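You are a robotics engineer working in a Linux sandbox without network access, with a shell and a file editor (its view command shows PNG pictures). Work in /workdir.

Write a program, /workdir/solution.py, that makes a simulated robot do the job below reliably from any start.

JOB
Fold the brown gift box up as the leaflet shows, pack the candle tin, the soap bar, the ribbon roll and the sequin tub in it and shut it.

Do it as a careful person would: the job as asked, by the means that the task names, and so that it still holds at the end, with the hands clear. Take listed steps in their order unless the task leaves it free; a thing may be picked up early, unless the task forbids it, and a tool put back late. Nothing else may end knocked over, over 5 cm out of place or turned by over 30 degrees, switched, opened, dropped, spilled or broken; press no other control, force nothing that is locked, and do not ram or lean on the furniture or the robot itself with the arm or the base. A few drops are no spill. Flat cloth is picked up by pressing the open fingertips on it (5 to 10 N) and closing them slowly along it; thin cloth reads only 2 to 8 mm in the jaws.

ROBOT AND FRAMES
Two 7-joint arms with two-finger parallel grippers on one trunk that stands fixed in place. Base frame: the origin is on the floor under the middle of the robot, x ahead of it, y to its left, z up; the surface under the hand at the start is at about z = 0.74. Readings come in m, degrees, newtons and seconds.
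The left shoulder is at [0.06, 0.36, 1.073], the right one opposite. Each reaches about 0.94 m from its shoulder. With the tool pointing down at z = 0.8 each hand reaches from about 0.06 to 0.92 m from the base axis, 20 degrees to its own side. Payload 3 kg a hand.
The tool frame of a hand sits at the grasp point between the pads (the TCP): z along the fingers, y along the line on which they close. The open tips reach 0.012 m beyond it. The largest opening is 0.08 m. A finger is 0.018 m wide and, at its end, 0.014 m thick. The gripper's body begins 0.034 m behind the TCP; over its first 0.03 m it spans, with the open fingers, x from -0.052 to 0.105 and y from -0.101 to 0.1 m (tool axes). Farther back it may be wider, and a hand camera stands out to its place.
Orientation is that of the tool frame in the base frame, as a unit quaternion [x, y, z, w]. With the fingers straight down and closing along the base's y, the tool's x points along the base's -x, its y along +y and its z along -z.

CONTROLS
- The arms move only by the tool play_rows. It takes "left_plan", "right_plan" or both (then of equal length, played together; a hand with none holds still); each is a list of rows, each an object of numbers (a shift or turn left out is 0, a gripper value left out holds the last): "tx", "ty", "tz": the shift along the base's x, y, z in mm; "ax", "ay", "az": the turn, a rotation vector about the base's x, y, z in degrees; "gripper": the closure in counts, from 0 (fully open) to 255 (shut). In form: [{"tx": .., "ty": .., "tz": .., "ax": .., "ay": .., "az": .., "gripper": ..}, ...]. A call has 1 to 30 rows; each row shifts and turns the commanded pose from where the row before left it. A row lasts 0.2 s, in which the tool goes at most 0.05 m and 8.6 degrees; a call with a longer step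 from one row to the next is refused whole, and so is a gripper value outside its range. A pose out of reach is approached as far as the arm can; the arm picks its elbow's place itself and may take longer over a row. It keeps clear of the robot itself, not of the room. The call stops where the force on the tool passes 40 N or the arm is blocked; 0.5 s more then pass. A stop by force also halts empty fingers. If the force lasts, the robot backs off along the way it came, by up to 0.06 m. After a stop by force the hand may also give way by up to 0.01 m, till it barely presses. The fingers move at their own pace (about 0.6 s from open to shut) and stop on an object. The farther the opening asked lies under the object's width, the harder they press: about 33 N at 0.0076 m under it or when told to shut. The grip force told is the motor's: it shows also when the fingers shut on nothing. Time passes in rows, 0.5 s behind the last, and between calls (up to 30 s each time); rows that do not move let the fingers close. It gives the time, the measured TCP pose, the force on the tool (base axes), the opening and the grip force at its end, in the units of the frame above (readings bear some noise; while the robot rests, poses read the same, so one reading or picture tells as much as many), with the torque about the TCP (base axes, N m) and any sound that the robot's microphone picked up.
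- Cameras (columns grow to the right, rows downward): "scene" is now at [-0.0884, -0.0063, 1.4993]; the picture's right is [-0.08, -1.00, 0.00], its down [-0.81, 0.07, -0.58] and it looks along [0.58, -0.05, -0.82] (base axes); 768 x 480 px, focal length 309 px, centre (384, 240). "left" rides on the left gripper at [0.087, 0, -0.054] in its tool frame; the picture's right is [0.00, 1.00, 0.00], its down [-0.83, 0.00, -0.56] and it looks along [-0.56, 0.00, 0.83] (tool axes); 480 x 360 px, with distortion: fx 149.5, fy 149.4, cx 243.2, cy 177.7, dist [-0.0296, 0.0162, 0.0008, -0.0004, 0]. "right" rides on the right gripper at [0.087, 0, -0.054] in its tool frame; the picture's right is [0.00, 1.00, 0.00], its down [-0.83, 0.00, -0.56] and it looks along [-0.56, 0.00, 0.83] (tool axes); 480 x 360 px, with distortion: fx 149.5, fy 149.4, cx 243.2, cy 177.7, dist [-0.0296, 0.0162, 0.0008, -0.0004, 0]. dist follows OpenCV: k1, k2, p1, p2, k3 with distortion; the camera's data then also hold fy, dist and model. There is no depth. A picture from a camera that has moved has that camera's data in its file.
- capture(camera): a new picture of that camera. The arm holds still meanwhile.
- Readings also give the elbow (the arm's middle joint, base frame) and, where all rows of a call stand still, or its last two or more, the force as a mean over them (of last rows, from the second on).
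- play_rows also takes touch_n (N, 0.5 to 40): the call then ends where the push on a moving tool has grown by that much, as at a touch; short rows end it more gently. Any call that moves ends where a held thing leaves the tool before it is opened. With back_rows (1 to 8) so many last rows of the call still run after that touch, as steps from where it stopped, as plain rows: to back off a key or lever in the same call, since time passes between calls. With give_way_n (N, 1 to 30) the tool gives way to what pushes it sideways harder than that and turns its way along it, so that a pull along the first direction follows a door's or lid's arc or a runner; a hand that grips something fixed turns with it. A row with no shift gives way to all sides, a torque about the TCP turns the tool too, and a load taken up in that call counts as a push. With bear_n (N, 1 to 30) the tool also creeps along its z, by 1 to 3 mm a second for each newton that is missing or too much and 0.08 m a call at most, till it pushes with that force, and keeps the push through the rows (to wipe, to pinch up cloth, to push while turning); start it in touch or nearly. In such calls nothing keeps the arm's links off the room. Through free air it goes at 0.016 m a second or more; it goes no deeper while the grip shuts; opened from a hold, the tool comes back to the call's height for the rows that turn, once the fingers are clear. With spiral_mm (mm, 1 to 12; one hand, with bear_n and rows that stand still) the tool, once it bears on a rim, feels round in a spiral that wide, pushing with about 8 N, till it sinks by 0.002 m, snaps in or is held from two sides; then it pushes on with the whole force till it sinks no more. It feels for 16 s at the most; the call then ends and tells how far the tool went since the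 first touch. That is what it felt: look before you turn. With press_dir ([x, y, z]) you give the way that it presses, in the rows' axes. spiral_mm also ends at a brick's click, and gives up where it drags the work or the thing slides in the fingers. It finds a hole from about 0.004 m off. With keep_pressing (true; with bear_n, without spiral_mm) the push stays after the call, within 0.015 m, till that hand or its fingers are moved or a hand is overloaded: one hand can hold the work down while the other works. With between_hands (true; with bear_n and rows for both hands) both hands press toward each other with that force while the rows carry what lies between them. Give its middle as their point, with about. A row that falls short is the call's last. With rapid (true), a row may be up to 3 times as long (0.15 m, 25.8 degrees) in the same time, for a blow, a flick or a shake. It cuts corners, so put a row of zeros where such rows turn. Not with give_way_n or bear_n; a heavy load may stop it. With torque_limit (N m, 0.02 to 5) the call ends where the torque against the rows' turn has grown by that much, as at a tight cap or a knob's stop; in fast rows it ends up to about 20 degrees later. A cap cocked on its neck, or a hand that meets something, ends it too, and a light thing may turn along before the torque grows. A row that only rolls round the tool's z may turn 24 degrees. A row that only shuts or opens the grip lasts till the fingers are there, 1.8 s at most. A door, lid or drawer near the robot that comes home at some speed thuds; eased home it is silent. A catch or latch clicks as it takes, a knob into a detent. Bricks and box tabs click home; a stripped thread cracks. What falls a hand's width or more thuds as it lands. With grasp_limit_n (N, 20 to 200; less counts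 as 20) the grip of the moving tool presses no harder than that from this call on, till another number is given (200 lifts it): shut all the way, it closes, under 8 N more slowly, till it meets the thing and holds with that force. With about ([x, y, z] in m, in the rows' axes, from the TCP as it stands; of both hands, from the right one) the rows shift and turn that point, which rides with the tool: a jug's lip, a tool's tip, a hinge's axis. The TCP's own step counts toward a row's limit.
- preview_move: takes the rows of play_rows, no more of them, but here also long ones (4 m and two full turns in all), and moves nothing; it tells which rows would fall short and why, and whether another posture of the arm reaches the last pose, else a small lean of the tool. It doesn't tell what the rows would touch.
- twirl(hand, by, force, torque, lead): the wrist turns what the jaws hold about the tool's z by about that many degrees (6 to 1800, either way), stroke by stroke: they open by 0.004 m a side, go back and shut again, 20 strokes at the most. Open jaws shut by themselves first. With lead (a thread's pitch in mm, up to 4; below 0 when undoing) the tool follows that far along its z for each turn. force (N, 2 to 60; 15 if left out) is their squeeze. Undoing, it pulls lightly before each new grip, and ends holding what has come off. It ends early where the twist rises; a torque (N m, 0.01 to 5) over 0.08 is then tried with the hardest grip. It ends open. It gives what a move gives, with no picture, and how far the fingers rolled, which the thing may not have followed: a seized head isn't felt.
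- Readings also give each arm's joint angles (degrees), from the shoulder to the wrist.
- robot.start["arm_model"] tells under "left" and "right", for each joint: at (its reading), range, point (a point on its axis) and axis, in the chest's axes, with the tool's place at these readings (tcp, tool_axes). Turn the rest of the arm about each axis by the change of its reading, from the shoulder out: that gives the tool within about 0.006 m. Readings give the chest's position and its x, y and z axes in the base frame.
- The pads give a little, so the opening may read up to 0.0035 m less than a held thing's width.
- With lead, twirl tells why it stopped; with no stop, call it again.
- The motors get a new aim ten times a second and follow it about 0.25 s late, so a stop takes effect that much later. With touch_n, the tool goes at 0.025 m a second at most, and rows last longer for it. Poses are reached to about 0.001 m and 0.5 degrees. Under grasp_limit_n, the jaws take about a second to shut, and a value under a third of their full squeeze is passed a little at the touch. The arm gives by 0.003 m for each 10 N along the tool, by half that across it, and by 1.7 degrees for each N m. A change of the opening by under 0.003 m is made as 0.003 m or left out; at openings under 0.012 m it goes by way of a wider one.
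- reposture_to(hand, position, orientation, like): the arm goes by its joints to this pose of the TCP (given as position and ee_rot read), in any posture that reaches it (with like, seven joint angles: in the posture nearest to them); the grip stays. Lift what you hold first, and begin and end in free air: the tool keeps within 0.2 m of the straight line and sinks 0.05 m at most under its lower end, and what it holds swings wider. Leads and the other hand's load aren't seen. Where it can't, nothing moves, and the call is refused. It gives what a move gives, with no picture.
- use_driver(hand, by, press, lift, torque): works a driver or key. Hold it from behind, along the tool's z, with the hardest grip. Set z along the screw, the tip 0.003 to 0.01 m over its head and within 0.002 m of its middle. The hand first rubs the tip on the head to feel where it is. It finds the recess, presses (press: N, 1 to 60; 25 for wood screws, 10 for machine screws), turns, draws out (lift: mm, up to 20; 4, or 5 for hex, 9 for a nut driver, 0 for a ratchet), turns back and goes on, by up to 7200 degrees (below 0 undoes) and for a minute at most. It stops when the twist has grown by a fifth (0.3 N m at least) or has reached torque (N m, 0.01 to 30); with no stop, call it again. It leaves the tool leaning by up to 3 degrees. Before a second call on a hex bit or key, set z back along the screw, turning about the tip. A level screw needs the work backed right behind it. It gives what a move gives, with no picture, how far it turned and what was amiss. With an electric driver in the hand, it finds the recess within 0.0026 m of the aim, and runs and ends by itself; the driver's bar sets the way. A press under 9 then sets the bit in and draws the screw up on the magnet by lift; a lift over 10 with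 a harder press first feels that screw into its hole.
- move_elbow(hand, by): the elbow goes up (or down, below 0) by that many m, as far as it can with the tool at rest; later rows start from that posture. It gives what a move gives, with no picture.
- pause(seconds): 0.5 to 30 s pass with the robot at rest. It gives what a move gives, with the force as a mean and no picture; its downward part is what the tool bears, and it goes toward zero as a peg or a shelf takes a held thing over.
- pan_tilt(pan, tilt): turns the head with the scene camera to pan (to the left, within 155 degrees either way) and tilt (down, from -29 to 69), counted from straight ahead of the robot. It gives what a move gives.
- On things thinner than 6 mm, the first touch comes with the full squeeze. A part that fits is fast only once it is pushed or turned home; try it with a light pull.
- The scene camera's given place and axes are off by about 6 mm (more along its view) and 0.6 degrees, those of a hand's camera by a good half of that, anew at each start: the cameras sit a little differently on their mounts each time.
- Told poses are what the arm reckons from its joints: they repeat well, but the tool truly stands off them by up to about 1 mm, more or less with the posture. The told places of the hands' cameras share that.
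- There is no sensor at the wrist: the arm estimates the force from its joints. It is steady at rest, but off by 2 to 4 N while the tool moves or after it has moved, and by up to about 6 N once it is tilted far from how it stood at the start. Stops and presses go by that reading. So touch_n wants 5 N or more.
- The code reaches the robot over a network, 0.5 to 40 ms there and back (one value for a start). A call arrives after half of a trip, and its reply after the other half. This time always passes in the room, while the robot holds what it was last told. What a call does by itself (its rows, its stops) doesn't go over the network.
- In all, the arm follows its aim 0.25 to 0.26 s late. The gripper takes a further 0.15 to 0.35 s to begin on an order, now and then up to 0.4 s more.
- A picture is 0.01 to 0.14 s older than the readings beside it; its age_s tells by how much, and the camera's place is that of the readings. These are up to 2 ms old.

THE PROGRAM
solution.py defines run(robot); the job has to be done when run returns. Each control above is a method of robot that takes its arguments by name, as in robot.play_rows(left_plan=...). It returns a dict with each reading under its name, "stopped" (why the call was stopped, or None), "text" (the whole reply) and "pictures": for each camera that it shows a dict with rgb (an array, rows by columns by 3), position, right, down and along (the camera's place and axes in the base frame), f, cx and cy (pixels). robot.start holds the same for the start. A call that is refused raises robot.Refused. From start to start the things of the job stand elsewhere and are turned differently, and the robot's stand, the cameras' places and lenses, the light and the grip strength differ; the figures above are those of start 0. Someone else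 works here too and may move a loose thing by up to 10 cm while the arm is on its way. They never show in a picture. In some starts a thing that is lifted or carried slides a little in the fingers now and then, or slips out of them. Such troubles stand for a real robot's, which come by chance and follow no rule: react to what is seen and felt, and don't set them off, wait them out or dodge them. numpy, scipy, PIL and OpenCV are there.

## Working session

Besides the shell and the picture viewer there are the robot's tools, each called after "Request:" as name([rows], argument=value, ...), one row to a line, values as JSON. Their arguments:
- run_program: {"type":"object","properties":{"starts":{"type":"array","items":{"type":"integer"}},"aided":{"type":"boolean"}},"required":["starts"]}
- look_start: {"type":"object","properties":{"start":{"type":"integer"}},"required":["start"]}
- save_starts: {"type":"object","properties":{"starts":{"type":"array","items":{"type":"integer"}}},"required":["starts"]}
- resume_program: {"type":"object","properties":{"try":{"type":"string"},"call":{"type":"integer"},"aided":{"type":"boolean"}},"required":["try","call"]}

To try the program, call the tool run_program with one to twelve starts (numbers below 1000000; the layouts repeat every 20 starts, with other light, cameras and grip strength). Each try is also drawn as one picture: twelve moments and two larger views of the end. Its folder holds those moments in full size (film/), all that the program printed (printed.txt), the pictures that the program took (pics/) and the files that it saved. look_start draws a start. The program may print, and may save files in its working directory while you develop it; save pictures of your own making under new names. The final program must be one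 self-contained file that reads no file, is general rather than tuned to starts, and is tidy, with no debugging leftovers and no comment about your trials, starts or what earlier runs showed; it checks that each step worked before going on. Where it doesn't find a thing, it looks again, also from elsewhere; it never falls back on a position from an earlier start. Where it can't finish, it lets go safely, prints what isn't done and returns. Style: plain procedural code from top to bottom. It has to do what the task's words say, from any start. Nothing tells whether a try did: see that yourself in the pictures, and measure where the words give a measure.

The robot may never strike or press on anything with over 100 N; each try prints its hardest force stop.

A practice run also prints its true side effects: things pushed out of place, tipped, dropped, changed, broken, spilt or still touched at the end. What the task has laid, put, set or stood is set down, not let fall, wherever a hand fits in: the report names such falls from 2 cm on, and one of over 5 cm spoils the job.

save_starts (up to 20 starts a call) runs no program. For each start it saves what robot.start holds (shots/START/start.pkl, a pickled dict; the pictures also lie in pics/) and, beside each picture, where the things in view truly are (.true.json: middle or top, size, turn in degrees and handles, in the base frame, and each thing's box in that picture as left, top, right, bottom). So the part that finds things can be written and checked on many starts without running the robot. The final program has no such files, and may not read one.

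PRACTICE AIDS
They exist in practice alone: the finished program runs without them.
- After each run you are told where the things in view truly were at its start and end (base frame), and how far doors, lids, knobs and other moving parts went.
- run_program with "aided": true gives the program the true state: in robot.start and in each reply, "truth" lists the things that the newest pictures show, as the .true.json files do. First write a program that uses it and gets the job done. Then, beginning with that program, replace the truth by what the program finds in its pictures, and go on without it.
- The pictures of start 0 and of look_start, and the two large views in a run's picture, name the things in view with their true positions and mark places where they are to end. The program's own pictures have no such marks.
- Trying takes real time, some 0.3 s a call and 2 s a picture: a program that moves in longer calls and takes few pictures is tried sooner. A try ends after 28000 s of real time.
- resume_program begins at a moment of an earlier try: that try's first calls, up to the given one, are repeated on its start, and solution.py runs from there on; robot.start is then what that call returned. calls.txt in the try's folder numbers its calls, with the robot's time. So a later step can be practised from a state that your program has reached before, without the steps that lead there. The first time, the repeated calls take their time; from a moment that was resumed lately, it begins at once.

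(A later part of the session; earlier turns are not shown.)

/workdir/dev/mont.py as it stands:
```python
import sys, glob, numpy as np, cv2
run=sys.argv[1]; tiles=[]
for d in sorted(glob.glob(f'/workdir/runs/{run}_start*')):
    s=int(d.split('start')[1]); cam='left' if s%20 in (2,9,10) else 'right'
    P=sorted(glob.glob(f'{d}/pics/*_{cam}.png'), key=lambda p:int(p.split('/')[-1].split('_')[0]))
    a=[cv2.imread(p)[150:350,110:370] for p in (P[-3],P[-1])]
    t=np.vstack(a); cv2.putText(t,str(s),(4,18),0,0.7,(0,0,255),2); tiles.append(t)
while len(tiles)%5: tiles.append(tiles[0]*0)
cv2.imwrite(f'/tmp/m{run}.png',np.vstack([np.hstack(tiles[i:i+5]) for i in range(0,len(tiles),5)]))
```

View /tmp/m102.png

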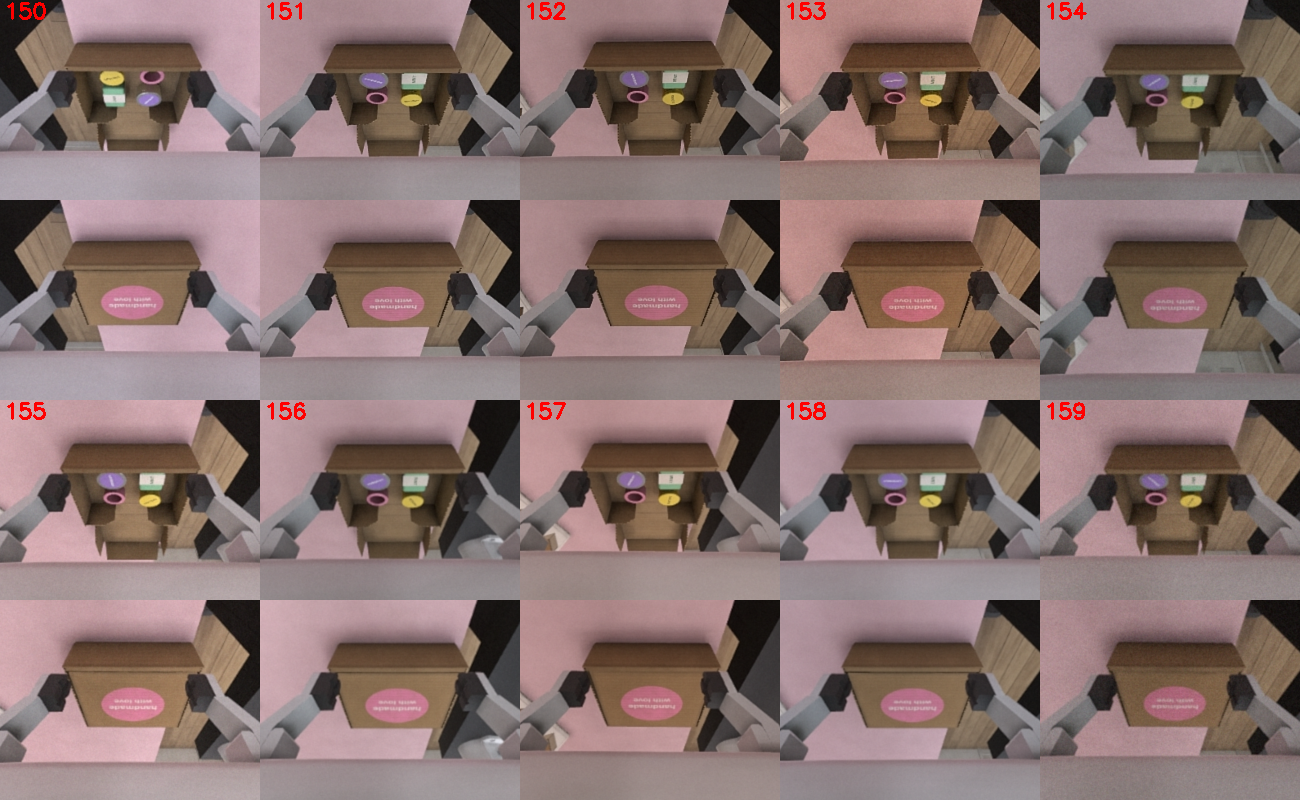

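Request:
run_program(starts=[160,161,162,163,164,165,166,167,168,169])

```text
start 160: the program ran to its end; ended at 968 s after 536 calls; force stops 0; side effects: none; picture: runs/103_start160/film.png
truly, at the start (base frame, m): brown gift box middle [0.424, -0.176, 0.741], turned 0.0 degrees; candle tin middle [0.391, -0.443, 0.753], turned -52.0 degrees; brown gift box inside top [0.424, -0.175, 0.743], turned 0.0 degrees; soap bar middle [0.513, -0.528, 0.752], turned -93.0 degrees; ribbon roll middle [0.441, 0.303, 0.75], turned -176.0 degrees; sequin tub middle [0.361, 0.258, 0.752], turned 78.0 degrees; brown gift box right lid wing middle [0.538, 0.058, 0.741], turned to 0.0 degrees (shut 90.0, open 0.0); brown gift box right back ear middle [0.548, -0.059, 0.741], turned to 0.0 degrees (shut 90.0, open 0.0); brown gift box lid middle [0.425, 0.055, 0.741], turned to 0.0 degrees (shut 90.0, open 0.0); brown gift box back wall middle [0.425, -0.058, 0.741], turned to -0.0 degrees (shut 90.0, open 0.0); brown gift box inner wall middle [0.423, -0.354, 0.741], turned to -0.0 degrees (shut 90.0, open 0.0); brown gift box wall top middle [0.423, -0.324, 0.741], turned to -0.0 degrees (shut 90.0, open 0.0); brown gift box lid flap middle [0.426, 0.164, 0.741], turned to 0.0 degrees (shut 90.0, open 0.0); brown gift box right front ear middle [0.546, -0.294, 0.741], turned to -0.0 degrees (shut 90.0, open 0.0); gift box leaflet middle [0.727, -0.123, 0.873], turned -94.0 degrees; brown gift box front wall middle [0.423, -0.294, 0.741], turned to -0.0 degrees (shut 90.0, open 0.0)
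truly, at the end (base frame, m): brown gift box wall top middle [0.354, -0.101, 0.795], turned to 87.9 degrees (shut 90.0, open 0.0); brown gift box front wall middle [0.354, -0.105, 0.768], turned to 89.5 degrees (shut 90.0, open 0.0); brown gift box inner wall middle [0.354, -0.098, 0.769], turned to 91.3 degrees (shut 90.0, open 0.0); brown gift box lid middle [0.352, -0.006, 0.792], turned to 93.6 degrees (shut 90.0, open 0.0); brown gift box right side middle [0.449, -0.011, 0.768], turned to 90.0 degrees (shut 90.0, open 0.0); brown gift box left lid wing middle [0.261, -0.01, 0.772], turned to 90.8 degrees (shut 90.0, open 0.0); brown gift box left side middle [0.256, -0.014, 0.768], turned to 90.6 degrees (shut 90.0, open 0.0); brown gift box back wall middle [0.351, 0.08, 0.768], turned to 87.7 degrees (shut 90.0, open 0.0); gift box leaflet middle [0.727, -0.123, 0.873], turned -94.0 degrees
truly, parts that move: brown gift box right lid wing turns from 90 (shut) to 0 (open) degrees: 0 at the start, 0 to 158.9 on the way, 88.1 at the end; brown gift box right back ear turns from 90 (shut) to 0 (open) degrees: 0 at the start, -69.8 to 159.4 on the way, 89.6 at the end; brown gift box lid turns from 90 (shut) to 0 (open) degrees: 0 at the start, -1.4 to 93.6 on the way, 93.6 at the end; brown gift box back wall turns from 90 (shut) to 0 (open) degrees: -0 at the start, -0.7 to 90.5 on the way, 87.7 at the end; brown gift box inner wall turns from 90 (shut) to 0 (open) degrees: -0 at the start, -0 to 109 on the way, 91.3 at the end; brown gift box wall top turns from 90 (shut) to 0 (open) degrees: -0 at the start, -0 to 97.3 on the way, 87.9 at the end; brown gift box lid flap turns from 90 (shut) to 0 (open) degrees: 0 at the start, 0 to 134.9 on the way, 86.2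 at the end; brown gift box right front ear turns from 90 (shut) to 0 (open) degrees: -0 at the start, -69.9 to 156.9 on the way, 89.6 at the end
The box is folded, packed and shut.

start 161: the program ran to its end; ended at 1053 s after 561 calls; force stops 1, the hardest at 40 N; side effects: none; picture: runs/103_start161/film.png
truly, at the start (base frame, m): brown gift box middle [0.529, 0.07, 0.741], turned 15.0 degrees; candle tin middle [0.473, -0.188, 0.753], turned 94.0 degrees; brown gift box inside top [0.528, 0.072, 0.743], turned 15.0 degrees; soap bar middle [0.637, -0.334, 0.752], turned 155.0 degrees; ribbon roll middle [0.722, 0.493, 0.75], turned 40.0 degrees; sequin tub middle [0.443, 0.503, 0.752], turned 44.0 degrees; brown gift box wall top middle [0.567, -0.073, 0.741], turned to -0.0 degrees (shut 90.0, open 0.0); brown gift box inner wall middle [0.574, -0.101, 0.741], turned to -0.0 degrees (shut 90.0, open 0.0); brown gift box front wall middle [0.559, -0.044, 0.741], turned to -0.0 degrees (shut 90.0, open 0.0); brown gift box left front ear middle [0.44, -0.075, 0.741], turned to -0.0 degrees (shut 90.0, open 0.0); brown gift box left side middle [0.41, 0.039, 0.741], turned to 0.0 degrees (shut 90.0, open 0.0); brown gift box right front ear middle [0.678, -0.012, 0.741], turned to -0.0 degrees (shut 90.0, open 0.0); brown gift box right side middle [0.648, 0.102, 0.741], turned to 0.0 degrees (shut 90.0, open 0.0); brown gift box right lid wing middle [0.578, 0.326, 0.741], turned to 0.0 degrees (shut 90.0, open 0.0); brown gift box lid middle [0.469, 0.294, 0.741], turned to 0.0 degrees (shut 90.0, open 0.0); brown gift box lid flap middle [0.442, 0.399, 0.741], turned to 0.0 degrees (shut 90.0, open 0.0)
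truly, at the end (base frame, m): brown gift box middle [0.448, -0.021, 0.741], turned 0.0 degrees; brown gift box wall top middle [0.448, -0.109, 0.795], turned to 88.4 degrees (shut 90.0, open 0.0); brown gift box front wall middle [0.448, -0.113, 0.768], turned to 89.5 degrees (shut 90.0, open 0.0); brown gift box inner wall middle [0.448, -0.105, 0.769], turned to 90.8 degrees (shut 90.0, open 0.0); brown gift box lid flap middle [0.448, -0.101, 0.771], turned to 87.1 degrees (shut 90.0, open 0.0); brown gift box lid middle [0.448, -0.014, 0.794], turned to 92.7 degrees (shut 90.0, open 0.0); brown gift box right side middle [0.544, -0.02, 0.768], turned to 90.3 degrees (shut 90.0, open 0.0); brown gift box left lid wing middle [0.356, -0.017, 0.773], turned to 91.2 degrees (shut 90.0, open 0.0); brown gift box left side middle [0.351, -0.021, 0.768], turned to 90.0 degrees (shut 90.0, open 0.0); brown gift box back wall middle [0.447, 0.072, 0.768], turned to 87.6 degrees (shut 90.0, open 0.0); gift box leaflet middle [0.834, 0.061, 0.873], turned -87.0 degrees
truly, parts that move: brown gift box wall top turns from 90 (shut) to 0 (open) degrees: -0 at the start, -0 to 97.2 on the way, 88.4 at the end; brown gift box inner wall turns from 90 (shut) to 0 (open) degrees: -0 at the start, -0 to 108.8 on the way, 90.8 at the end; brown gift box front wall turns from 90 (shut) to 0 (open) degrees: -0 at the start, -0 to 89.9 on the way, 89.5 at the end; brown gift box left front ear turns from 90 (shut) to 0 (open) degrees: -0 at the start, -70.3 to 158.1 on the way, 89.6 at the end; brown gift box left side turns from 90 (shut) to 0 (open) degrees: 0 at the start, -0.1 to 158.4 on the way, 90 at the end; brown gift box right front ear turns from 90 (shut) to 0 (open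) degrees: -0 at the start, -65.8 to 155.3 on the way, 89.6 at the end; brown gift box right side turns from 90 (shut) to 0 (open) degrees: 0 at the start, 0 to 157.1 on the way, 90.3 at the end; brown gift box right lid wing turns from 90 (shut) to 0 (open) degrees: 0 at the start, 0 to 158.5 on the way, 88.8 at the end
The box is folded, packed and shut.

start 162: the program ran to its end; ended at 1035 s after 562 calls; force stops 0; side effects: none; picture: runs/103_start162/film.png
truly, at the start (base frame, m): brown gift box middle [0.493, 0.061, 0.741], turned 149.0 degrees; candle tin middle [0.646, -0.44, 0.753], turned 39.0 degrees; brown gift box inside top [0.493, 0.06, 0.743], turned 149.0 degrees; soap bar middle [0.425, -0.457, 0.752], turned -109.0 degrees; ribbon roll middle [0.559, 0.32, 0.75], turned -39.0 degrees; sequin tub middle [0.452, 0.364, 0.752], turned 15.0 degrees; brown gift box inner wall middle [0.586, 0.213, 0.741], turned to -0.0 degrees (shut 90.0, open 0.0); brown gift box left lid wing middle [0.468, -0.198, 0.741], turned to 0.0 degrees (shut 90.0, open 0.0); brown gift box wall top middle [0.57, 0.188, 0.741], turned to -0.0 degrees (shut 90.0, open 0.0); brown gift box front wall middle [0.555, 0.163, 0.741], turned to -0.0 degrees (shut 90.0, open 0.0); brown gift box left back ear middle [0.538, -0.103, 0.741], turned to 0.0 degrees (shut 90.0, open 0.0); brown gift box right front ear middle [0.449, 0.226, 0.741], turned to 0.0 degrees (shut 90.0, open 0.0); brown gift box left front ear middle [0.66, 0.098, 0.741], turned to -0.0 degrees (shut 90.0, open 0.0); brown gift box left side middle [0.599, -0.003, 0.741], turned to -0.0 degrees (shut 90.0, open 0.0); brown gift box right side middle [0.388, 0.125, 0.741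], turned to 0.0 degrees (shut 90.0, open 0.0); brown gift box lid middle [0.373, -0.136, 0.741], turned to 0.0 degrees (shut 90.0, open 0.0)
truly, at the end (base frame, m): brown gift box middle [0.449, 0.019, 0.741], turned 180.0 degrees; brown gift box wall top middle [0.449, 0.108, 0.795], turned to 88.5 degrees (shut 90.0, open 0.0); brown gift box front wall middle [0.449, 0.111, 0.768], turned to 89.5 degrees (shut 90.0, open 0.0); brown gift box inner wall middle [0.449, 0.104, 0.769], turned to 90.7 degrees (shut 90.0, open 0.0); brown gift box lid middle [0.449, 0.012, 0.793], turned to 93.4 degrees (shut 90.0, open 0.0); brown gift box left side middle [0.546, 0.019, 0.768], turned to 90.0 degrees (shut 90.0, open 0.0); brown gift box right lid wing middle [0.357, 0.015, 0.772], turned to 90.6 degrees (shut 90.0, open 0.0); brown gift box right side middle [0.353, 0.019, 0.768], turned to 90.0 degrees (shut 90.0, open 0.0); brown gift box back wall middle [0.449, -0.073, 0.768], turned to 87.7 degrees (shut 90.0, open 0.0)
truly, parts that move: brown gift box inner wall turns from 90 (shut) to 0 (open) degrees: -0 at the start, -0 to 109.2 on the way, 90.7 at the end; brown gift box left lid wing turns from 90 (shut) to 0 (open) degrees: 0 at the start, 0 to 157.7 on the way, 88.5 at the end; brown gift box wall top turns from 90 (shut) to 0 (open) degrees: -0 at the start, -0 to 97.1 on the way, 88.5 at the end; brown gift box front wall turns from 90 (shut) to 0 (open) degrees: -0 at the start, -0 to 90.5 on the way, 89.5 at the end; brown gift box left back ear turns from 90 (shut) to 0 (open) degrees: 0 at the start, -68.8 to 159.3 on the way, 89.5 at the end; brown gift box right front ear turns from 90 (shut) to 0 (open) degrees: 0 at the start, -70.3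 to 158.2 on the way, 89.6 at the end; brown gift box left front ear turns from 90 (shut) to 0 (open) degrees: -0 at the start, -68.8 to 157.1 on the way, 89.6 at the end; brown gift box left side turns from 90 (shut) to 0 (open) degrees: -0 at the start, -0 to 158 on the way, 90 at the end
The box is folded, packed and shut.

start 163: the program ran to its end; ended at 1013 s after 543 calls; force stops 1, the hardest at 40 N; side effects: none; picture: runs/103_start163/film.png
truly, at the start (base frame, m): brown gift box middle [0.538, -0.103, 0.741], turned 10.0 degrees; candle tin middle [0.487, -0.379, 0.753], turned 166.0 degrees; brown gift box inside top [0.538, -0.102, 0.743], turned 10.0 degrees; soap bar middle [0.622, -0.403, 0.752], turned 83.0 degrees; ribbon roll middle [0.357, 0.384, 0.75], turned -165.0 degrees; sequin tub middle [0.349, 0.255, 0.752], turned 162.0 degrees; brown gift box inner wall middle [0.568, -0.278, 0.741], turned to -0.0 degrees (shut 90.0, open 0.0); brown gift box wall top middle [0.563, -0.249, 0.741], turned to -0.0 degrees (shut 90.0, open 0.0); brown gift box front wall middle [0.558, -0.22, 0.741], turned to -0.0 degrees (shut 90.0, open 0.0); brown gift box left front ear middle [0.437, -0.24, 0.741], turned to -0.0 degrees (shut 90.0, open 0.0); brown gift box right lid wing middle [0.61, 0.147, 0.741], turned to 0.0 degrees (shut 90.0, open 0.0); brown gift box right front ear middle [0.679, -0.198, 0.741], turned to -0.0 degrees (shut 90.0, open 0.0); brown gift box lid flap middle [0.481, 0.232, 0.741], turned to 0.0 degrees (shut 90.0, open 0.0); brown gift box lid middle [0.499, 0.125, 0.741], turned to 0.0 degrees (shut 90.0, open 0.0); brown gift box right back ear middle [0.64, 0.033, 0.741], turned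 to 0.0 degrees (shut 90.0, open 0.0); brown gift box left side middle [0.417, -0.124, 0.741], turned to 0.0 degrees (shut 90.0, open 0.0)
truly, at the end (base frame, m): brown gift box wall top middle [0.4, -0.101, 0.795], turned to 87.7 degrees (shut 90.0, open 0.0); brown gift box front wall middle [0.4, -0.105, 0.768], turned to 89.5 degrees (shut 90.0, open 0.0); brown gift box inner wall middle [0.4, -0.097, 0.769], turned to 91.5 degrees (shut 90.0, open 0.0); brown gift box lid flap middle [0.4, -0.093, 0.77], turned to 86.8 degrees (shut 90.0, open 0.0); brown gift box lid middle [0.398, -0.006, 0.793], turned to 93.0 degrees (shut 90.0, open 0.0); brown gift box right side middle [0.495, -0.011, 0.768], turned to 90.0 degrees (shut 90.0, open 0.0); brown gift box left side middle [0.302, -0.014, 0.768], turned to 90.7 degrees (shut 90.0, open 0.0); brown gift box back wall middle [0.397, 0.08, 0.768], turned to 87.7 degrees (shut 90.0, open 0.0); gift box leaflet middle [0.805, -0.041, 0.873], turned -85.0 degrees
truly, parts that move: brown gift box inner wall turns from 90 (shut) to 0 (open) degrees: -0 at the start, -0 to 108.6 on the way, 91.5 at the end; brown gift box wall top turns from 90 (shut) to 0 (open) degrees: -0 at the start, -0 to 97.3 on the way, 87.7 at the end; brown gift box front wall turns from 90 (shut) to 0 (open) degrees: -0 at the start, -0 to 90.5 on the way, 89.5 at the end; brown gift box left front ear turns from 90 (shut) to 0 (open) degrees: -0 at the start, -70.3 to 157.1 on the way, 89.6 at the end; brown gift box right lid wing turns from 90 (shut) to 0 (open) degrees: 0 at the start, 0 to 159 on the way, 88.8 at the end; brown gift box right front ear turns from 90 (shut) to 0 (open) degrees: -0 at the start, -68.9 to 156.2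 on the way, 89.6 at the end; brown gift box lid flap turns from 90 (shut) to 0 (open) degrees: 0 at the start, 0 to 136.1 on the way, 86.8 at the end; brown gift box lid turns from 90 (shut) to 0 (open) degrees: 0 at the start, -1.3 to 93 on the way, 93 at the end
The box is folded, packed and shut.

start 164: the program ran to its end; ended at 1002 s after 546 calls; force stops 0; side effects: none; picture: runs/103_start164/film.png
truly, at the start (base frame, m): brown gift box middle [0.457, 0.024, 0.741], turned -7.0 degrees; candle tin middle [0.36, -0.366, 0.753], turned -93.0 degrees; brown gift box inside top [0.457, 0.025, 0.743], turned -7.0 degrees; soap bar middle [0.527, -0.313, 0.752], turned 30.0 degrees; ribbon roll middle [0.61, 0.442, 0.75], turned 130.0 degrees; sequin tub middle [0.311, 0.468, 0.752], turned -167.0 degrees; brown gift box right lid wing middle [0.597, 0.243, 0.741], turned to 0.0 degrees (shut 90.0, open 0.0); brown gift box lid middle [0.484, 0.253, 0.741], turned to 0.0 degrees (shut 90.0, open 0.0); brown gift box right back ear middle [0.593, 0.126, 0.741], turned to 0.0 degrees (shut 90.0, open 0.0); brown gift box lid flap middle [0.498, 0.361, 0.741], turned to 0.0 degrees (shut 90.0, open 0.0); brown gift box back wall middle [0.471, 0.141, 0.741], turned to -0.0 degrees (shut 90.0, open 0.0); gift box leaflet middle [0.731, -0.039, 0.873], turned -95.0 degrees; brown gift box right front ear middle [0.565, -0.108, 0.741], turned to -0.0 degrees (shut 90.0, open 0.0); brown gift box left lid wing middle [0.373, 0.27, 0.741], turned to 0.0 degrees (shut 90.0, open 0.0); brown gift box inner wall middle [0.435, -0.153, 0.741], turned to -0.0 degrees (shut 90.0, open 0.0); brown gift box wall top middle [0.439, -0.123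, 0.741], turned to -0.0 degrees (shut 90.0, open 0.0)
truly, at the end (base frame, m): brown gift box wall top middle [0.353, -0.101, 0.795], turned to 81.1 degrees (shut 90.0, open 0.0); brown gift box front wall middle [0.353, -0.105, 0.768], turned to 89.5 degrees (shut 90.0, open 0.0); brown gift box inner wall middle [0.353, -0.098, 0.769], turned to 98.0 degrees (shut 90.0, open 0.0); brown gift box lid flap middle [0.353, -0.093, 0.77], turned to 86.8 degrees (shut 90.0, open 0.0); brown gift box lid middle [0.353, -0.006, 0.793], turned to 93.0 degrees (shut 90.0, open 0.0); brown gift box right side middle [0.449, -0.013, 0.768], turned to 90.0 degrees (shut 90.0, open 0.0); brown gift box left lid wing middle [0.26, -0.009, 0.773], turned to 88.7 degrees (shut 90.0, open 0.0); brown gift box left side middle [0.256, -0.013, 0.768], turned to 90.5 degrees (shut 90.0, open 0.0); brown gift box back wall middle [0.353, 0.08, 0.768], turned to 87.6 degrees (shut 90.0, open 0.0); gift box leaflet middle [0.731, -0.039, 0.873], turned -95.0 degrees
truly, parts that move: brown gift box right lid wing turns from 90 (shut) to 0 (open) degrees: 0 at the start, 0 to 159.6 on the way, 88.8 at the end; brown gift box lid turns from 90 (shut) to 0 (open) degrees: 0 at the start, -1.3 to 93 on the way, 93 at the end; brown gift box right back ear turns from 90 (shut) to 0 (open) degrees: 0 at the start, -69.2 to 157.9 on the way, 89.5 at the end; brown gift box lid flap turns from 90 (shut) to 0 (open) degrees: 0 at the start, 0 to 136.7 on the way, 86.8 at the end; brown gift box back wall turns from 90 (shut) to 0 (open) degrees: -0 at the start, -0.2 to 90.5 on the way, 87.6 at the end; brown gift box right front ear turns from 90 (shut) to 0 (open) degrees: -0 at the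 start, -69.2 to 156.7 on the way, 89.6 at the end; brown gift box left lid wing turns from 90 (shut) to 0 (open) degrees: 0 at the start, 0 to 158.5 on the way, 88.7 at the end; brown gift box inner wall turns from 90 (shut) to 0 (open) degrees: -0 at the start, -0 to 109.1 on the way, 98 at the end
The box is folded, packed and shut.

start 165: the program ran to its end; ended at 939 s after 528 calls; force stops 0; side effects: none; picture: runs/103_start165/film.png
truly, at the start (base frame, m): brown gift box middle [0.616, 0.009, 0.741], turned 7.0 degrees; candle tin middle [0.636, -0.414, 0.753], turned -136.0 degrees; brown gift box inside top [0.616, 0.011, 0.743], turned 7.0 degrees; soap bar middle [0.65, -0.314, 0.752], turned 157.0 degrees; ribbon roll middle [0.729, 0.383, 0.75], turned 144.0 degrees; sequin tub middle [0.744, 0.465, 0.752], turned 106.0 degrees; brown gift box left lid wing middle [0.476, 0.229, 0.741], turned to 0.0 degrees (shut 90.0, open 0.0); brown gift box lid middle [0.588, 0.239, 0.741], turned to 0.0 degrees (shut 90.0, open 0.0); brown gift box left front ear middle [0.508, -0.122, 0.741], turned to -0.0 degrees (shut 90.0, open 0.0); brown gift box left back ear middle [0.48, 0.111, 0.741], turned to 0.0 degrees (shut 90.0, open 0.0); brown gift box back wall middle [0.602, 0.127, 0.741], turned to -0.0 degrees (shut 90.0, open 0.0); brown gift box inner wall middle [0.637, -0.167, 0.741], turned to -0.0 degrees (shut 90.0, open 0.0); brown gift box wall top middle [0.634, -0.138, 0.741], turned to -0.0 degrees (shut 90.0, open 0.0); brown gift box front wall middle [0.63, -0.108, 0.741], turned to -0.0 degrees (shut 90.0, open 0.0); brown gift box lid flap middle [0.575, 0.347, 0.741], turned to 0.0 degrees (shut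 90.0, open 0.0); brown gift box right lid wing middle [0.7, 0.256, 0.741], turned to 0.0 degrees (shut 90.0, open 0.0)
truly, at the end (base frame, m): brown gift box wall top middle [0.59, -0.141, 0.795], turned to 87.9 degrees (shut 90.0, open 0.0); brown gift box front wall middle [0.59, -0.145, 0.768], turned to 89.5 degrees (shut 90.0, open 0.0); brown gift box inner wall middle [0.59, -0.137, 0.769], turned to 91.4 degrees (shut 90.0, open 0.0); brown gift box lid flap middle [0.59, -0.133, 0.77], turned to 86.7 degrees (shut 90.0, open 0.0); brown gift box lid middle [0.589, -0.046, 0.793], turned to 93.1 degrees (shut 90.0, open 0.0); brown gift box left lid wing middle [0.497, -0.05, 0.773], turned to 90.7 degrees (shut 90.0, open 0.0); brown gift box right side middle [0.685, -0.052, 0.768], turned to 89.9 degrees (shut 90.0, open 0.0); brown gift box left side middle [0.493, -0.054, 0.768], turned to 90.2 degrees (shut 90.0, open 0.0); brown gift box back wall middle [0.588, 0.04, 0.768], turned to 87.7 degrees (shut 90.0, open 0.0); gift box leaflet middle [1.014, -0.063, 0.873], turned -91.0 degrees
truly, parts that move: brown gift box left lid wing turns from 90 (shut) to 0 (open) degrees: 0 at the start, 0 to 156.1 on the way, 90.7 at the end; brown gift box lid turns from 90 (shut) to 0 (open) degrees: 0 at the start, -1.3 to 93.1 on the way, 93.1 at the end; brown gift box left front ear turns from 90 (shut) to 0 (open) degrees: -0 at the start, -67.4 to 156.4 on the way, 89.6 at the end; brown gift box left back ear turns from 90 (shut) to 0 (open) degrees: 0 at the start, -67.3 to 158.5 on the way, 89.5 at the end; brown gift box back wall turns from 90 (shut) to 0 (open) degrees: -0 at the start, -0.2 to 90.5 on the way, 87.7 at the end; brown gift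 box inner wall turns from 90 (shut) to 0 (open) degrees: -0 at the start, -0 to 109.4 on the way, 91.4 at the end; brown gift box wall top turns from 90 (shut) to 0 (open) degrees: -0 at the start, -0 to 97.1 on the way, 87.9 at the end; brown gift box front wall turns from 90 (shut) to 0 (open) degrees: -0 at the start, -0 to 90.4 on the way, 89.5 at the end
The box is folded, packed and shut.

start 166: the program ran to its end; ended at 1129 s after 611 calls; force stops 3, the hardest at 58 N; side effects: none; picture: runs/103_start166/film.png
truly, at the start (base frame, m): brown gift box middle [0.439, -0.048, 0.741], turned 28.0 degrees; candle tin middle [0.451, -0.389, 0.753], turned 109.0 degrees; brown gift box inside top [0.438, -0.047, 0.743], turned 28.0 degrees; soap bar middle [0.68, -0.324, 0.752], turned -53.0 degrees; ribbon roll middle [0.312, 0.397, 0.75], turned -170.0 degrees; sequin tub middle [0.445, 0.475, 0.752], turned -172.0 degrees; brown gift box inner wall middle [0.522, -0.205, 0.741], turned to -0.0 degrees (shut 90.0, open 0.0); brown gift box wall top middle [0.508, -0.179, 0.741], turned to -0.0 degrees (shut 90.0, open 0.0); brown gift box front wall middle [0.495, -0.153, 0.741], turned to -0.0 degrees (shut 90.0, open 0.0); brown gift box right back ear middle [0.493, 0.113, 0.741], turned to 0.0 degrees (shut 90.0, open 0.0); gift box leaflet middle [0.778, 0.034, 0.873], turned -76.0 degrees; brown gift box left front ear middle [0.385, -0.21, 0.741], turned to -0.0 degrees (shut 90.0, open 0.0); brown gift box right lid wing middle [0.429, 0.212, 0.741], turned to 0.0 degrees (shut 90.0, open 0.0); brown gift box right front ear middle [0.603, -0.095, 0.741], turned to -0.0 degrees (shut 90.0, open 0.0); brown gift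 box right side middle [0.548, 0.009, 0.741], turned to 0.0 degrees (shut 90.0, open 0.0); brown gift box lid middle [0.331, 0.156, 0.741], turned to -0.0 degrees (shut 90.0, open 0.0)
truly, at the end (base frame, m): brown gift box wall top middle [0.356, -0.098, 0.795], turned to 87.4 degrees (shut 90.0, open 0.0); brown gift box front wall middle [0.356, -0.101, 0.768], turned to 89.5 degrees (shut 90.0, open 0.0); brown gift box inner wall middle [0.356, -0.094, 0.769], turned to 91.8 degrees (shut 90.0, open 0.0); brown gift box lid middle [0.356, -0.002, 0.793], turned to 93.1 degrees (shut 90.0, open 0.0); brown gift box left lid wing middle [0.264, -0.005, 0.773], turned to 90.2 degrees (shut 90.0, open 0.0); brown gift box right side middle [0.452, -0.01, 0.768], turned to 90.6 degrees (shut 90.0, open 0.0); brown gift box left side middle [0.26, -0.009, 0.768], turned to 89.9 degrees (shut 90.0, open 0.0); brown gift box back wall middle [0.356, 0.083, 0.768], turned to 87.6 degrees (shut 90.0, open 0.0)
truly, parts that move: brown gift box inner wall turns from 90 (shut) to 0 (open) degrees: -0 at the start, -0 to 109.5 on the way, 91.8 at the end; brown gift box wall top turns from 90 (shut) to 0 (open) degrees: -0 at the start, -0 to 97.3 on the way, 87.4 at the end; brown gift box front wall turns from 90 (shut) to 0 (open) degrees: -0 at the start, -0 to 90 on the way, 89.5 at the end; brown gift box right back ear turns from 90 (shut) to 0 (open) degrees: 0 at the start, -69.2 to 158.3 on the way, 89.5 at the end; brown gift box left front ear turns from 90 (shut) to 0 (open) degrees: -0 at the start, -69.7 to 154.3 on the way, 89.6 at the end; brown gift box right lid wing turns from 90 (shut) to 0 (open) degrees: 0 at the start, 0 to 159.2 on the way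, 88.8 at the end; brown gift box right front ear turns from 90 (shut) to 0 (open) degrees: -0 at the start, -69.2 to 156.6 on the way, 89.6 at the end; brown gift box right side turns from 90 (shut) to 0 (open) degrees: 0 at the start, 0 to 158.1 on the way, 90.6 at the end
The box is folded, packed and shut.

start 167: the program ran to its end; ended at 999 s after 548 calls; force stops 1, the hardest at 40 N; side effects: none; picture: runs/103_start167/film.png
truly, at the start (base frame, m): brown gift box middle [0.684, -0.043, 0.741], turned -17.0 degrees; candle tin middle [0.677, -0.326, 0.753], turned 0.0 degrees; brown gift box inside top [0.685, -0.041, 0.743], turned -17.0 degrees; soap bar middle [0.706, -0.418, 0.752], turned -162.0 degrees; ribbon roll middle [0.677, 0.436, 0.75], turned 160.0 degrees; sequin tub middle [0.639, 0.35, 0.752], turned 156.0 degrees; brown gift box left lid wing middle [0.647, 0.215, 0.741], turned to 0.0 degrees (shut 90.0, open 0.0); brown gift box left back ear middle [0.602, 0.106, 0.741], turned to 0.0 degrees (shut 90.0, open 0.0); brown gift box inner wall middle [0.631, -0.212, 0.741], turned to -0.0 degrees (shut 90.0, open 0.0); brown gift box wall top middle [0.64, -0.184, 0.741], turned to -0.0 degrees (shut 90.0, open 0.0); brown gift box front wall middle [0.649, -0.155, 0.741], turned to -0.0 degrees (shut 90.0, open 0.0); brown gift box left front ear middle [0.532, -0.118, 0.741], turned to -0.0 degrees (shut 90.0, open 0.0); brown gift box right front ear middle [0.766, -0.192, 0.741], turned to -0.0 degrees (shut 90.0, open 0.0); brown gift box left side middle [0.567, -0.006, 0.741], turned to 0.0 degrees (shut 90.0, open 0.0); brown gift box lid middle [0.754, 0.178, 0.741], turned to 0.0 degrees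 (shut 90.0, open 0.0); brown gift box back wall middle [0.72, 0.07, 0.741], turned to -0.0 degrees (shut 90.0, open 0.0)
truly, at the end (base frame, m): brown gift box middle [0.634, -0.068, 0.741], turned 0.0 degrees; brown gift box wall top middle [0.634, -0.157, 0.795], turned to 86.9 degrees (shut 90.0, open 0.0); brown gift box front wall middle [0.634, -0.16, 0.768], turned to 89.5 degrees (shut 90.0, open 0.0); brown gift box inner wall middle [0.634, -0.153, 0.769], turned to 92.3 degrees (shut 90.0, open 0.0); brown gift box lid middle [0.634, -0.061, 0.793], turned to 93.5 degrees (shut 90.0, open 0.0); brown gift box right side middle [0.731, -0.068, 0.768], turned to 90.1 degrees (shut 90.0, open 0.0); brown gift box left side middle [0.538, -0.068, 0.768], turned to 90.2 degrees (shut 90.0, open 0.0); brown gift box back wall middle [0.634, 0.024, 0.768], turned to 87.7 degrees (shut 90.0, open 0.0); gift box leaflet middle [1.02, 0.026, 0.873], turned -93.0 degrees
truly, parts that move: brown gift box left lid wing turns from 90 (shut) to 0 (open) degrees: 0 at the start, -0.3 to 158.7 on the way, 91 at the end; brown gift box left back ear turns from 90 (shut) to 0 (open) degrees: 0 at the start, -70.2 to 158.4 on the way, 89.5 at the end; brown gift box inner wall turns from 90 (shut) to 0 (open) degrees: -0 at the start, -0 to 109.4 on the way, 92.3 at the end; brown gift box wall top turns from 90 (shut) to 0 (open) degrees: -0 at the start, -0 to 97.3 on the way, 86.9 at the end; brown gift box front wall turns from 90 (shut) to 0 (open) degrees: -0 at the start, -0 to 90 on the way, 89.5 at the end; brown gift box left front ear turns from 90 (shut) to 0 (open) degrees: -0 at the start, -70.2 to 157.4 on the way, 89.6 at the end; brown gift box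 right front ear turns from 90 (shut) to 0 (open) degrees: -0 at the start, -66.4 to 155.2 on the way, 89.6 at the end; brown gift box left side turns from 90 (shut) to 0 (open) degrees: 0 at the start, -1 to 158.4 on the way, 90.2 at the end
The box is folded, packed and shut.

start 168: the program ran to its end; ended at 1021 s after 546 calls; force stops 1, the hardest at 40 N; side effects: none; picture: runs/103_start168/film.png
truly, at the start (base frame, m): brown gift box middle [0.542, -0.087, 0.741], turned -1.0 degrees; candle tin middle [0.615, -0.406, 0.753], turned -20.0 degrees; brown gift box inside top [0.542, -0.085, 0.743], turned -1.0 degrees; soap bar middle [0.544, -0.508, 0.752], turned -123.0 degrees; ribbon roll middle [0.587, 0.372, 0.75], turned 12.0 degrees; sequin tub middle [0.688, 0.34, 0.752], turned -95.0 degrees; brown gift box lid middle [0.546, 0.144, 0.741], turned to 0.0 degrees (shut 90.0, open 0.0); brown gift box lid flap middle [0.548, 0.253, 0.741], turned to 0.0 degrees (shut 90.0, open 0.0); brown gift box inner wall middle [0.54, -0.264, 0.741], turned to -0.0 degrees (shut 90.0, open 0.0); brown gift box wall top middle [0.54, -0.235, 0.741], turned to -0.0 degrees (shut 90.0, open 0.0); brown gift box right lid wing middle [0.659, 0.146, 0.741], turned to 0.0 degrees (shut 90.0, open 0.0); brown gift box front wall middle [0.541, -0.205, 0.741], turned to -0.0 degrees (shut 90.0, open 0.0); brown gift box left front ear middle [0.418, -0.202, 0.741], turned to -0.0 degrees (shut 90.0, open 0.0); brown gift box left lid wing middle [0.433, 0.15, 0.741], turned to 0.0 degrees (shut 90.0, open 0.0); brown gift box back wall middle [0.544, 0.031, 0.741], turned to -0.0 degrees (shut 90.0, open 0.0); brown gift box right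 back ear middle [0.667, 0.029, 0.741], turned to 0.0 degrees (shut 90.0, open 0.0)
truly, at the end (base frame, m): brown gift box middle [0.496, -0.034, 0.741], turned 0.0 degrees; brown gift box wall top middle [0.497, -0.122, 0.795], turned to 86.6 degrees (shut 90.0, open 0.0); brown gift box front wall middle [0.497, -0.126, 0.768], turned to 89.5 degrees (shut 90.0, open 0.0); brown gift box inner wall middle [0.497, -0.119, 0.769], turned to 92.6 degrees (shut 90.0, open 0.0); brown gift box lid flap middle [0.497, -0.114, 0.771], turned to 86.9 degrees (shut 90.0, open 0.0); brown gift box lid middle [0.496, -0.027, 0.794], turned to 92.9 degrees (shut 90.0, open 0.0); brown gift box left lid wing middle [0.404, -0.031, 0.773], turned to 90.5 degrees (shut 90.0, open 0.0); brown gift box right side middle [0.593, -0.033, 0.768], turned to 90.0 degrees (shut 90.0, open 0.0); brown gift box left side middle [0.4, -0.034, 0.768], turned to 90.9 degrees (shut 90.0, open 0.0); brown gift box back wall middle [0.496, 0.059, 0.768], turned to 87.6 degrees (shut 90.0, open 0.0)
truly, parts that move: brown gift box lid turns from 90 (shut) to 0 (open) degrees: 0 at the start, -1.3 to 92.9 on the way, 92.9 at the end; brown gift box lid flap turns from 90 (shut) to 0 (open) degrees: 0 at the start, 0 to 133.6 on the way, 86.9 at the end; brown gift box inner wall turns from 90 (shut) to 0 (open) degrees: -0 at the start, -0 to 109 on the way, 92.6 at the end; brown gift box wall top turns from 90 (shut) to 0 (open) degrees: -0 at the start, -0 to 97.3 on the way, 86.6 at the end; brown gift box right lid wing turns from 90 (shut) to 0 (open) degrees: 0 at the start, 0 to 160.3 on the way, 88.8 at the end; brown gift box front wall turns from 90 (shut) to 0 (open) degrees: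 -0 at the start, -0 to 89.9 on the way, 89.5 at the end; brown gift box left front ear turns from 90 (shut) to 0 (open) degrees: -0 at the start, -69.5 to 156.2 on the way, 89.6 at the end; brown gift box left lid wing turns from 90 (shut) to 0 (open) degrees: 0 at the start, -0.5 to 159.6 on the way, 90.5 at the end
The box is folded, packed and shut.

start 169: the program ran to its end; ended at 1041 s after 548 calls; force stops 3, the hardest at 40 N; side effects: none; picture: runs/103_start169/film.png
truly, at the start (base frame, m): brown gift box middle [0.554, -0.063, 0.741], turned 167.0 degrees; candle tin middle [0.618, -0.514, 0.753], turned -13.0 degrees; brown gift box inside top [0.554, -0.065, 0.743], turned 167.0 degrees; soap bar middle [0.401, -0.49, 0.752], turned 167.0 degrees; ribbon roll middle [0.372, 0.219, 0.75], turned 139.0 degrees; sequin tub middle [0.421, 0.382, 0.752], turned -159.0 degrees; brown gift box right front ear middle [0.46, 0.078, 0.741], turned to -0.0 degrees (shut 90.0, open 0.0); brown gift box lid flap middle [0.481, -0.395, 0.741], turned to 0.0 degrees (shut 90.0, open 0.0); brown gift box front wall middle [0.58, 0.052, 0.741], turned to -0.0 degrees (shut 90.0, open 0.0); brown gift box right side middle [0.434, -0.037, 0.741], turned to 0.0 degrees (shut 90.0, open 0.0); brown gift box wall top middle [0.587, 0.081, 0.741], turned to -0.0 degrees (shut 90.0, open 0.0); brown gift box left lid wing middle [0.613, -0.317, 0.741], turned to 0.0 degrees (shut 90.0, open 0.0); brown gift box inner wall middle [0.593, 0.11, 0.741], turned to -0.0 degrees (shut 90.0, open 0.0); brown gift box lid middle [0.504, -0.289, 0.741], turned to 0.0 degrees (shut 90.0, open 0.0); brown gift box right lid wing middle [0.393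, -0.268, 0.741], turned to 0.0 degrees (shut 90.0, open 0.0); brown gift box left front ear middle [0.7, 0.025, 0.741], turned to -0.0 degrees (shut 90.0, open 0.0)
truly, at the end (base frame, m): brown gift box wall top middle [0.396, 0.096, 0.795], turned to 87.0 degrees (shut 90.0, open 0.0); brown gift box front wall middle [0.396, 0.1, 0.768], turned to 89.5 degrees (shut 90.0, open 0.0); brown gift box inner wall middle [0.396, 0.092, 0.769], turned to 92.3 degrees (shut 90.0, open 0.0); brown gift box lid flap middle [0.396, 0.088, 0.77], turned to 86.8 degrees (shut 90.0, open 0.0); brown gift box lid middle [0.395, 0.001, 0.794], turned to 93.0 degrees (shut 90.0, open 0.0); brown gift box left side middle [0.492, 0.007, 0.768], turned to 90.0 degrees (shut 90.0, open 0.0); brown gift box right lid wing middle [0.304, 0.005, 0.773], turned to 91.0 degrees (shut 90.0, open 0.0); brown gift box right side middle [0.299, 0.008, 0.768], turned to 90.6 degrees (shut 90.0, open 0.0); brown gift box back wall middle [0.395, -0.085, 0.768], turned to 87.6 degrees (shut 90.0, open 0.0)
truly, parts that move: brown gift box right front ear turns from 90 (shut) to 0 (open) degrees: -0 at the start, -68.3 to 155.8 on the way, 89.6 at the end; brown gift box lid flap turns from 90 (shut) to 0 (open) degrees: 0 at the start, 0 to 136.8 on the way, 86.8 at the end; brown gift box front wall turns from 90 (shut) to 0 (open) degrees: -0 at the start, -0.1 to 90 on the way, 89.5 at the end; brown gift box right side turns from 90 (shut) to 0 (open) degrees: 0 at the start, -0.1 to 157.8 on the way, 90.6 at the end; brown gift box wall top turns from 90 (shut) to 0 (open) degrees: -0 at the start, -0 to 97.3 on the way, 87 at the end; brown gift box left lid wing turns from 90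 (shut) to 0 (open) degrees: 0 at the start, 0 to 161.4 on the way, 88.9 at the end; brown gift box inner wall turns from 90 (shut) to 0 (open) degrees: -0 at the start, -0 to 109.3 on the way, 92.3 at the end; brown gift box lid turns from 90 (shut) to 0 (open) degrees: 0 at the start, -1.2 to 93 on the way, 93 at the end
The box is folded, packed and shut.
```

```bash
cd /workdir; python3 dev/mont.py 103; cmp solution.py dev/main.py && echo same
```

```text
same
```

View /tmp/m103.png

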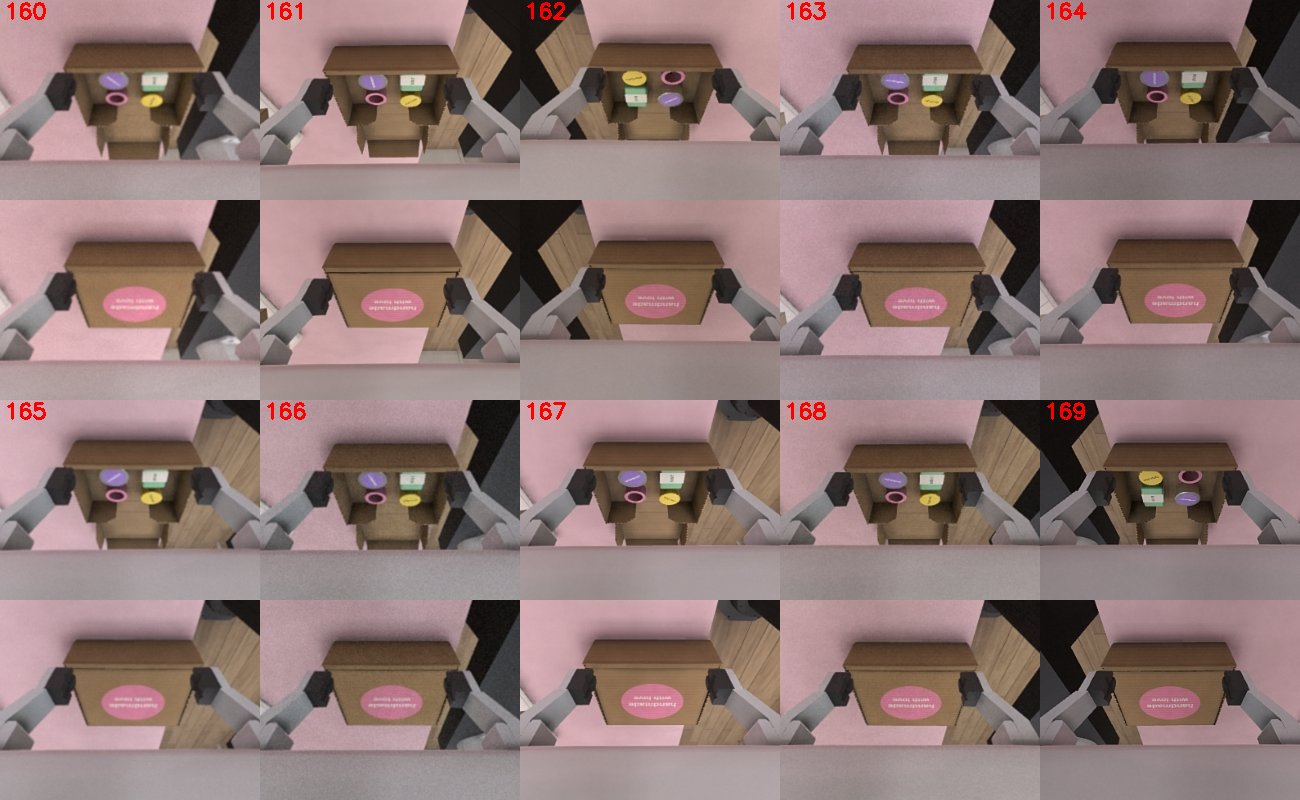

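```bash
cd /workdir && cmp solution.py dev/main.py && cmp solution.py dev/old/v102.py && echo same && python3 -m py_compile solution.py && wc -l solution.py && grep -nE "open\(|truth|imwrite|\.save\(|pickle|np\.load|imread" solution.py; echo "--- imports"; grep -nE "^(import|from) " solution.py; echo "--- prints"; grep -n "print(" solution.py; echo "--- runs"; ls runs | tail -4; for r in 102 103; do ls runs/$r* | head -14; done
```

```text
same
1041 solution.py
--- imports
6:import contextlib
7:import itertools
8:import math
9:import re
11:import cv2
12:import numpy as np
13:from scipy.optimize import least_squares
14:from scipy.spatial import ConvexHull
15:from scipy.spatial.distance import cdist
16:from scipy.spatial.transform import Rotation
--- prints
1039:            print(f"Could not {words}: {reason}. Not done:", "; ".join(rest[0] for rest in STEPS[number:]))
1041:    print("The box is folded, packed and shut.")
--- runs
103_start166
103_start167
103_start168
103_start169
runs/102_start150:
calls.txt
film
film.png
pics
printed.txt
solution.py

runs/102_start151:
calls.txt
film
film.png
pics
printed.txt
runs/103_start160:
calls.txt
film
film.png
pics
printed.txt
solution.py

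runs/103_start161:
calls.txt
film
film.png
pics
printed.txt
```

View /tmp/m103.png

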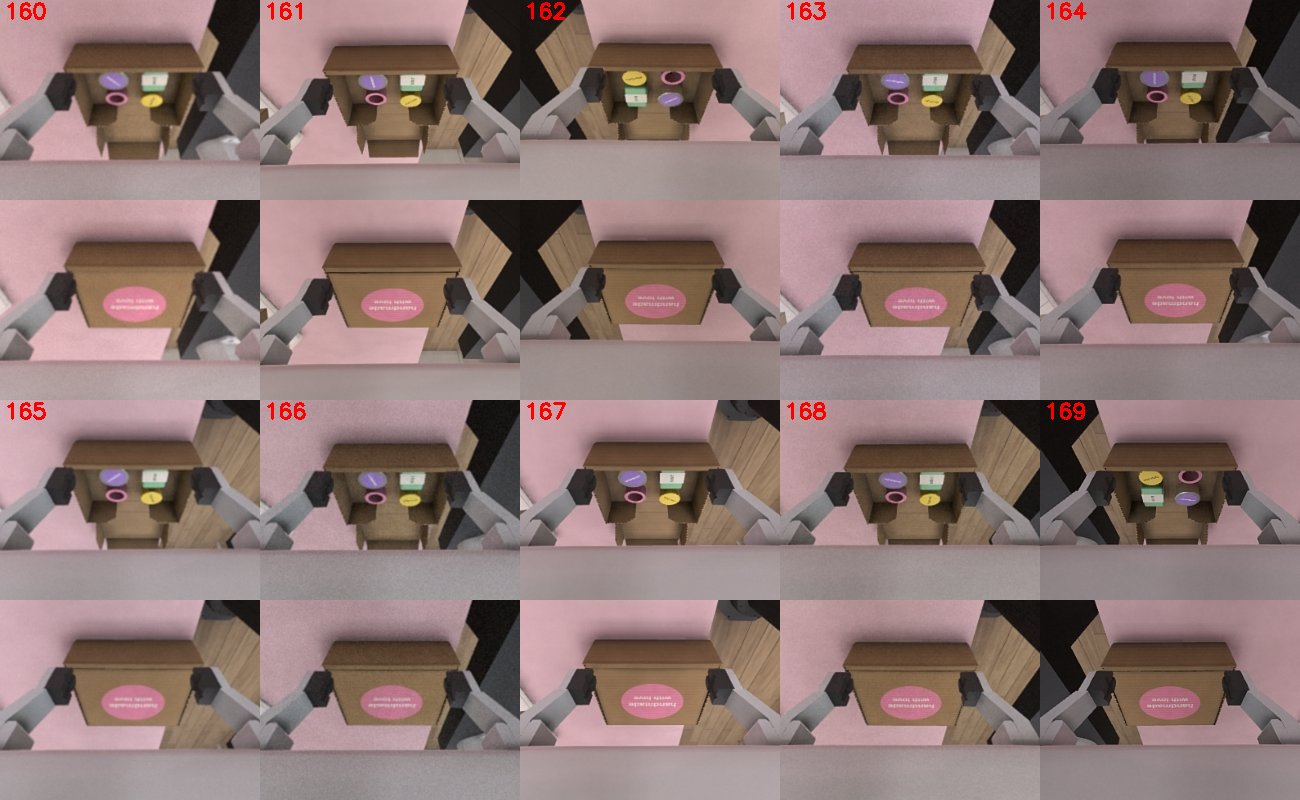

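```bash
cd /workdir && for d in runs/102_start* runs/103_start*; do cmp -s solution.py $d/solution.py && s=same || s=DIFFERENT; echo "$d $s | $(tail -1 $d/printed.txt)"; done
```

```text
runs/102_start150 same | The box is folded, packed and shut.
runs/102_start151 same | The box is folded, packed and shut.
runs/102_start152 same | The box is folded, packed and shut.
runs/102_start153 same | The box is folded, packed and shut.
runs/102_start154 same | The box is folded, packed and shut.
runs/102_start155 same | The box is folded, packed and shut.
runs/102_start156 same | The box is folded, packed and shut.
runs/102_start157 same | The box is folded, packed and shut.
runs/102_start158 same | The box is folded, packed and shut.
runs/102_start159 same | The box is folded, packed and shut.
runs/103_start160 same | The box is folded, packed and shut.
runs/103_start161 same | The box is folded, packed and shut.
runs/103_start162 same | The box is folded, packed and shut.
runs/103_start163 same | The box is folded, packed and shut.
runs/103_start164 same | The box is folded, packed and shut.
runs/103_start165 same | The box is folded, packed and shut.
runs/103_start166 same | The box is folded, packed and shut.
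runs/103_start167 same | The box is folded, packed and shut.
runs/103_start168 same | The box is folded, packed and shut.
runs/103_start169 same | The box is folded, packed and shut.
```

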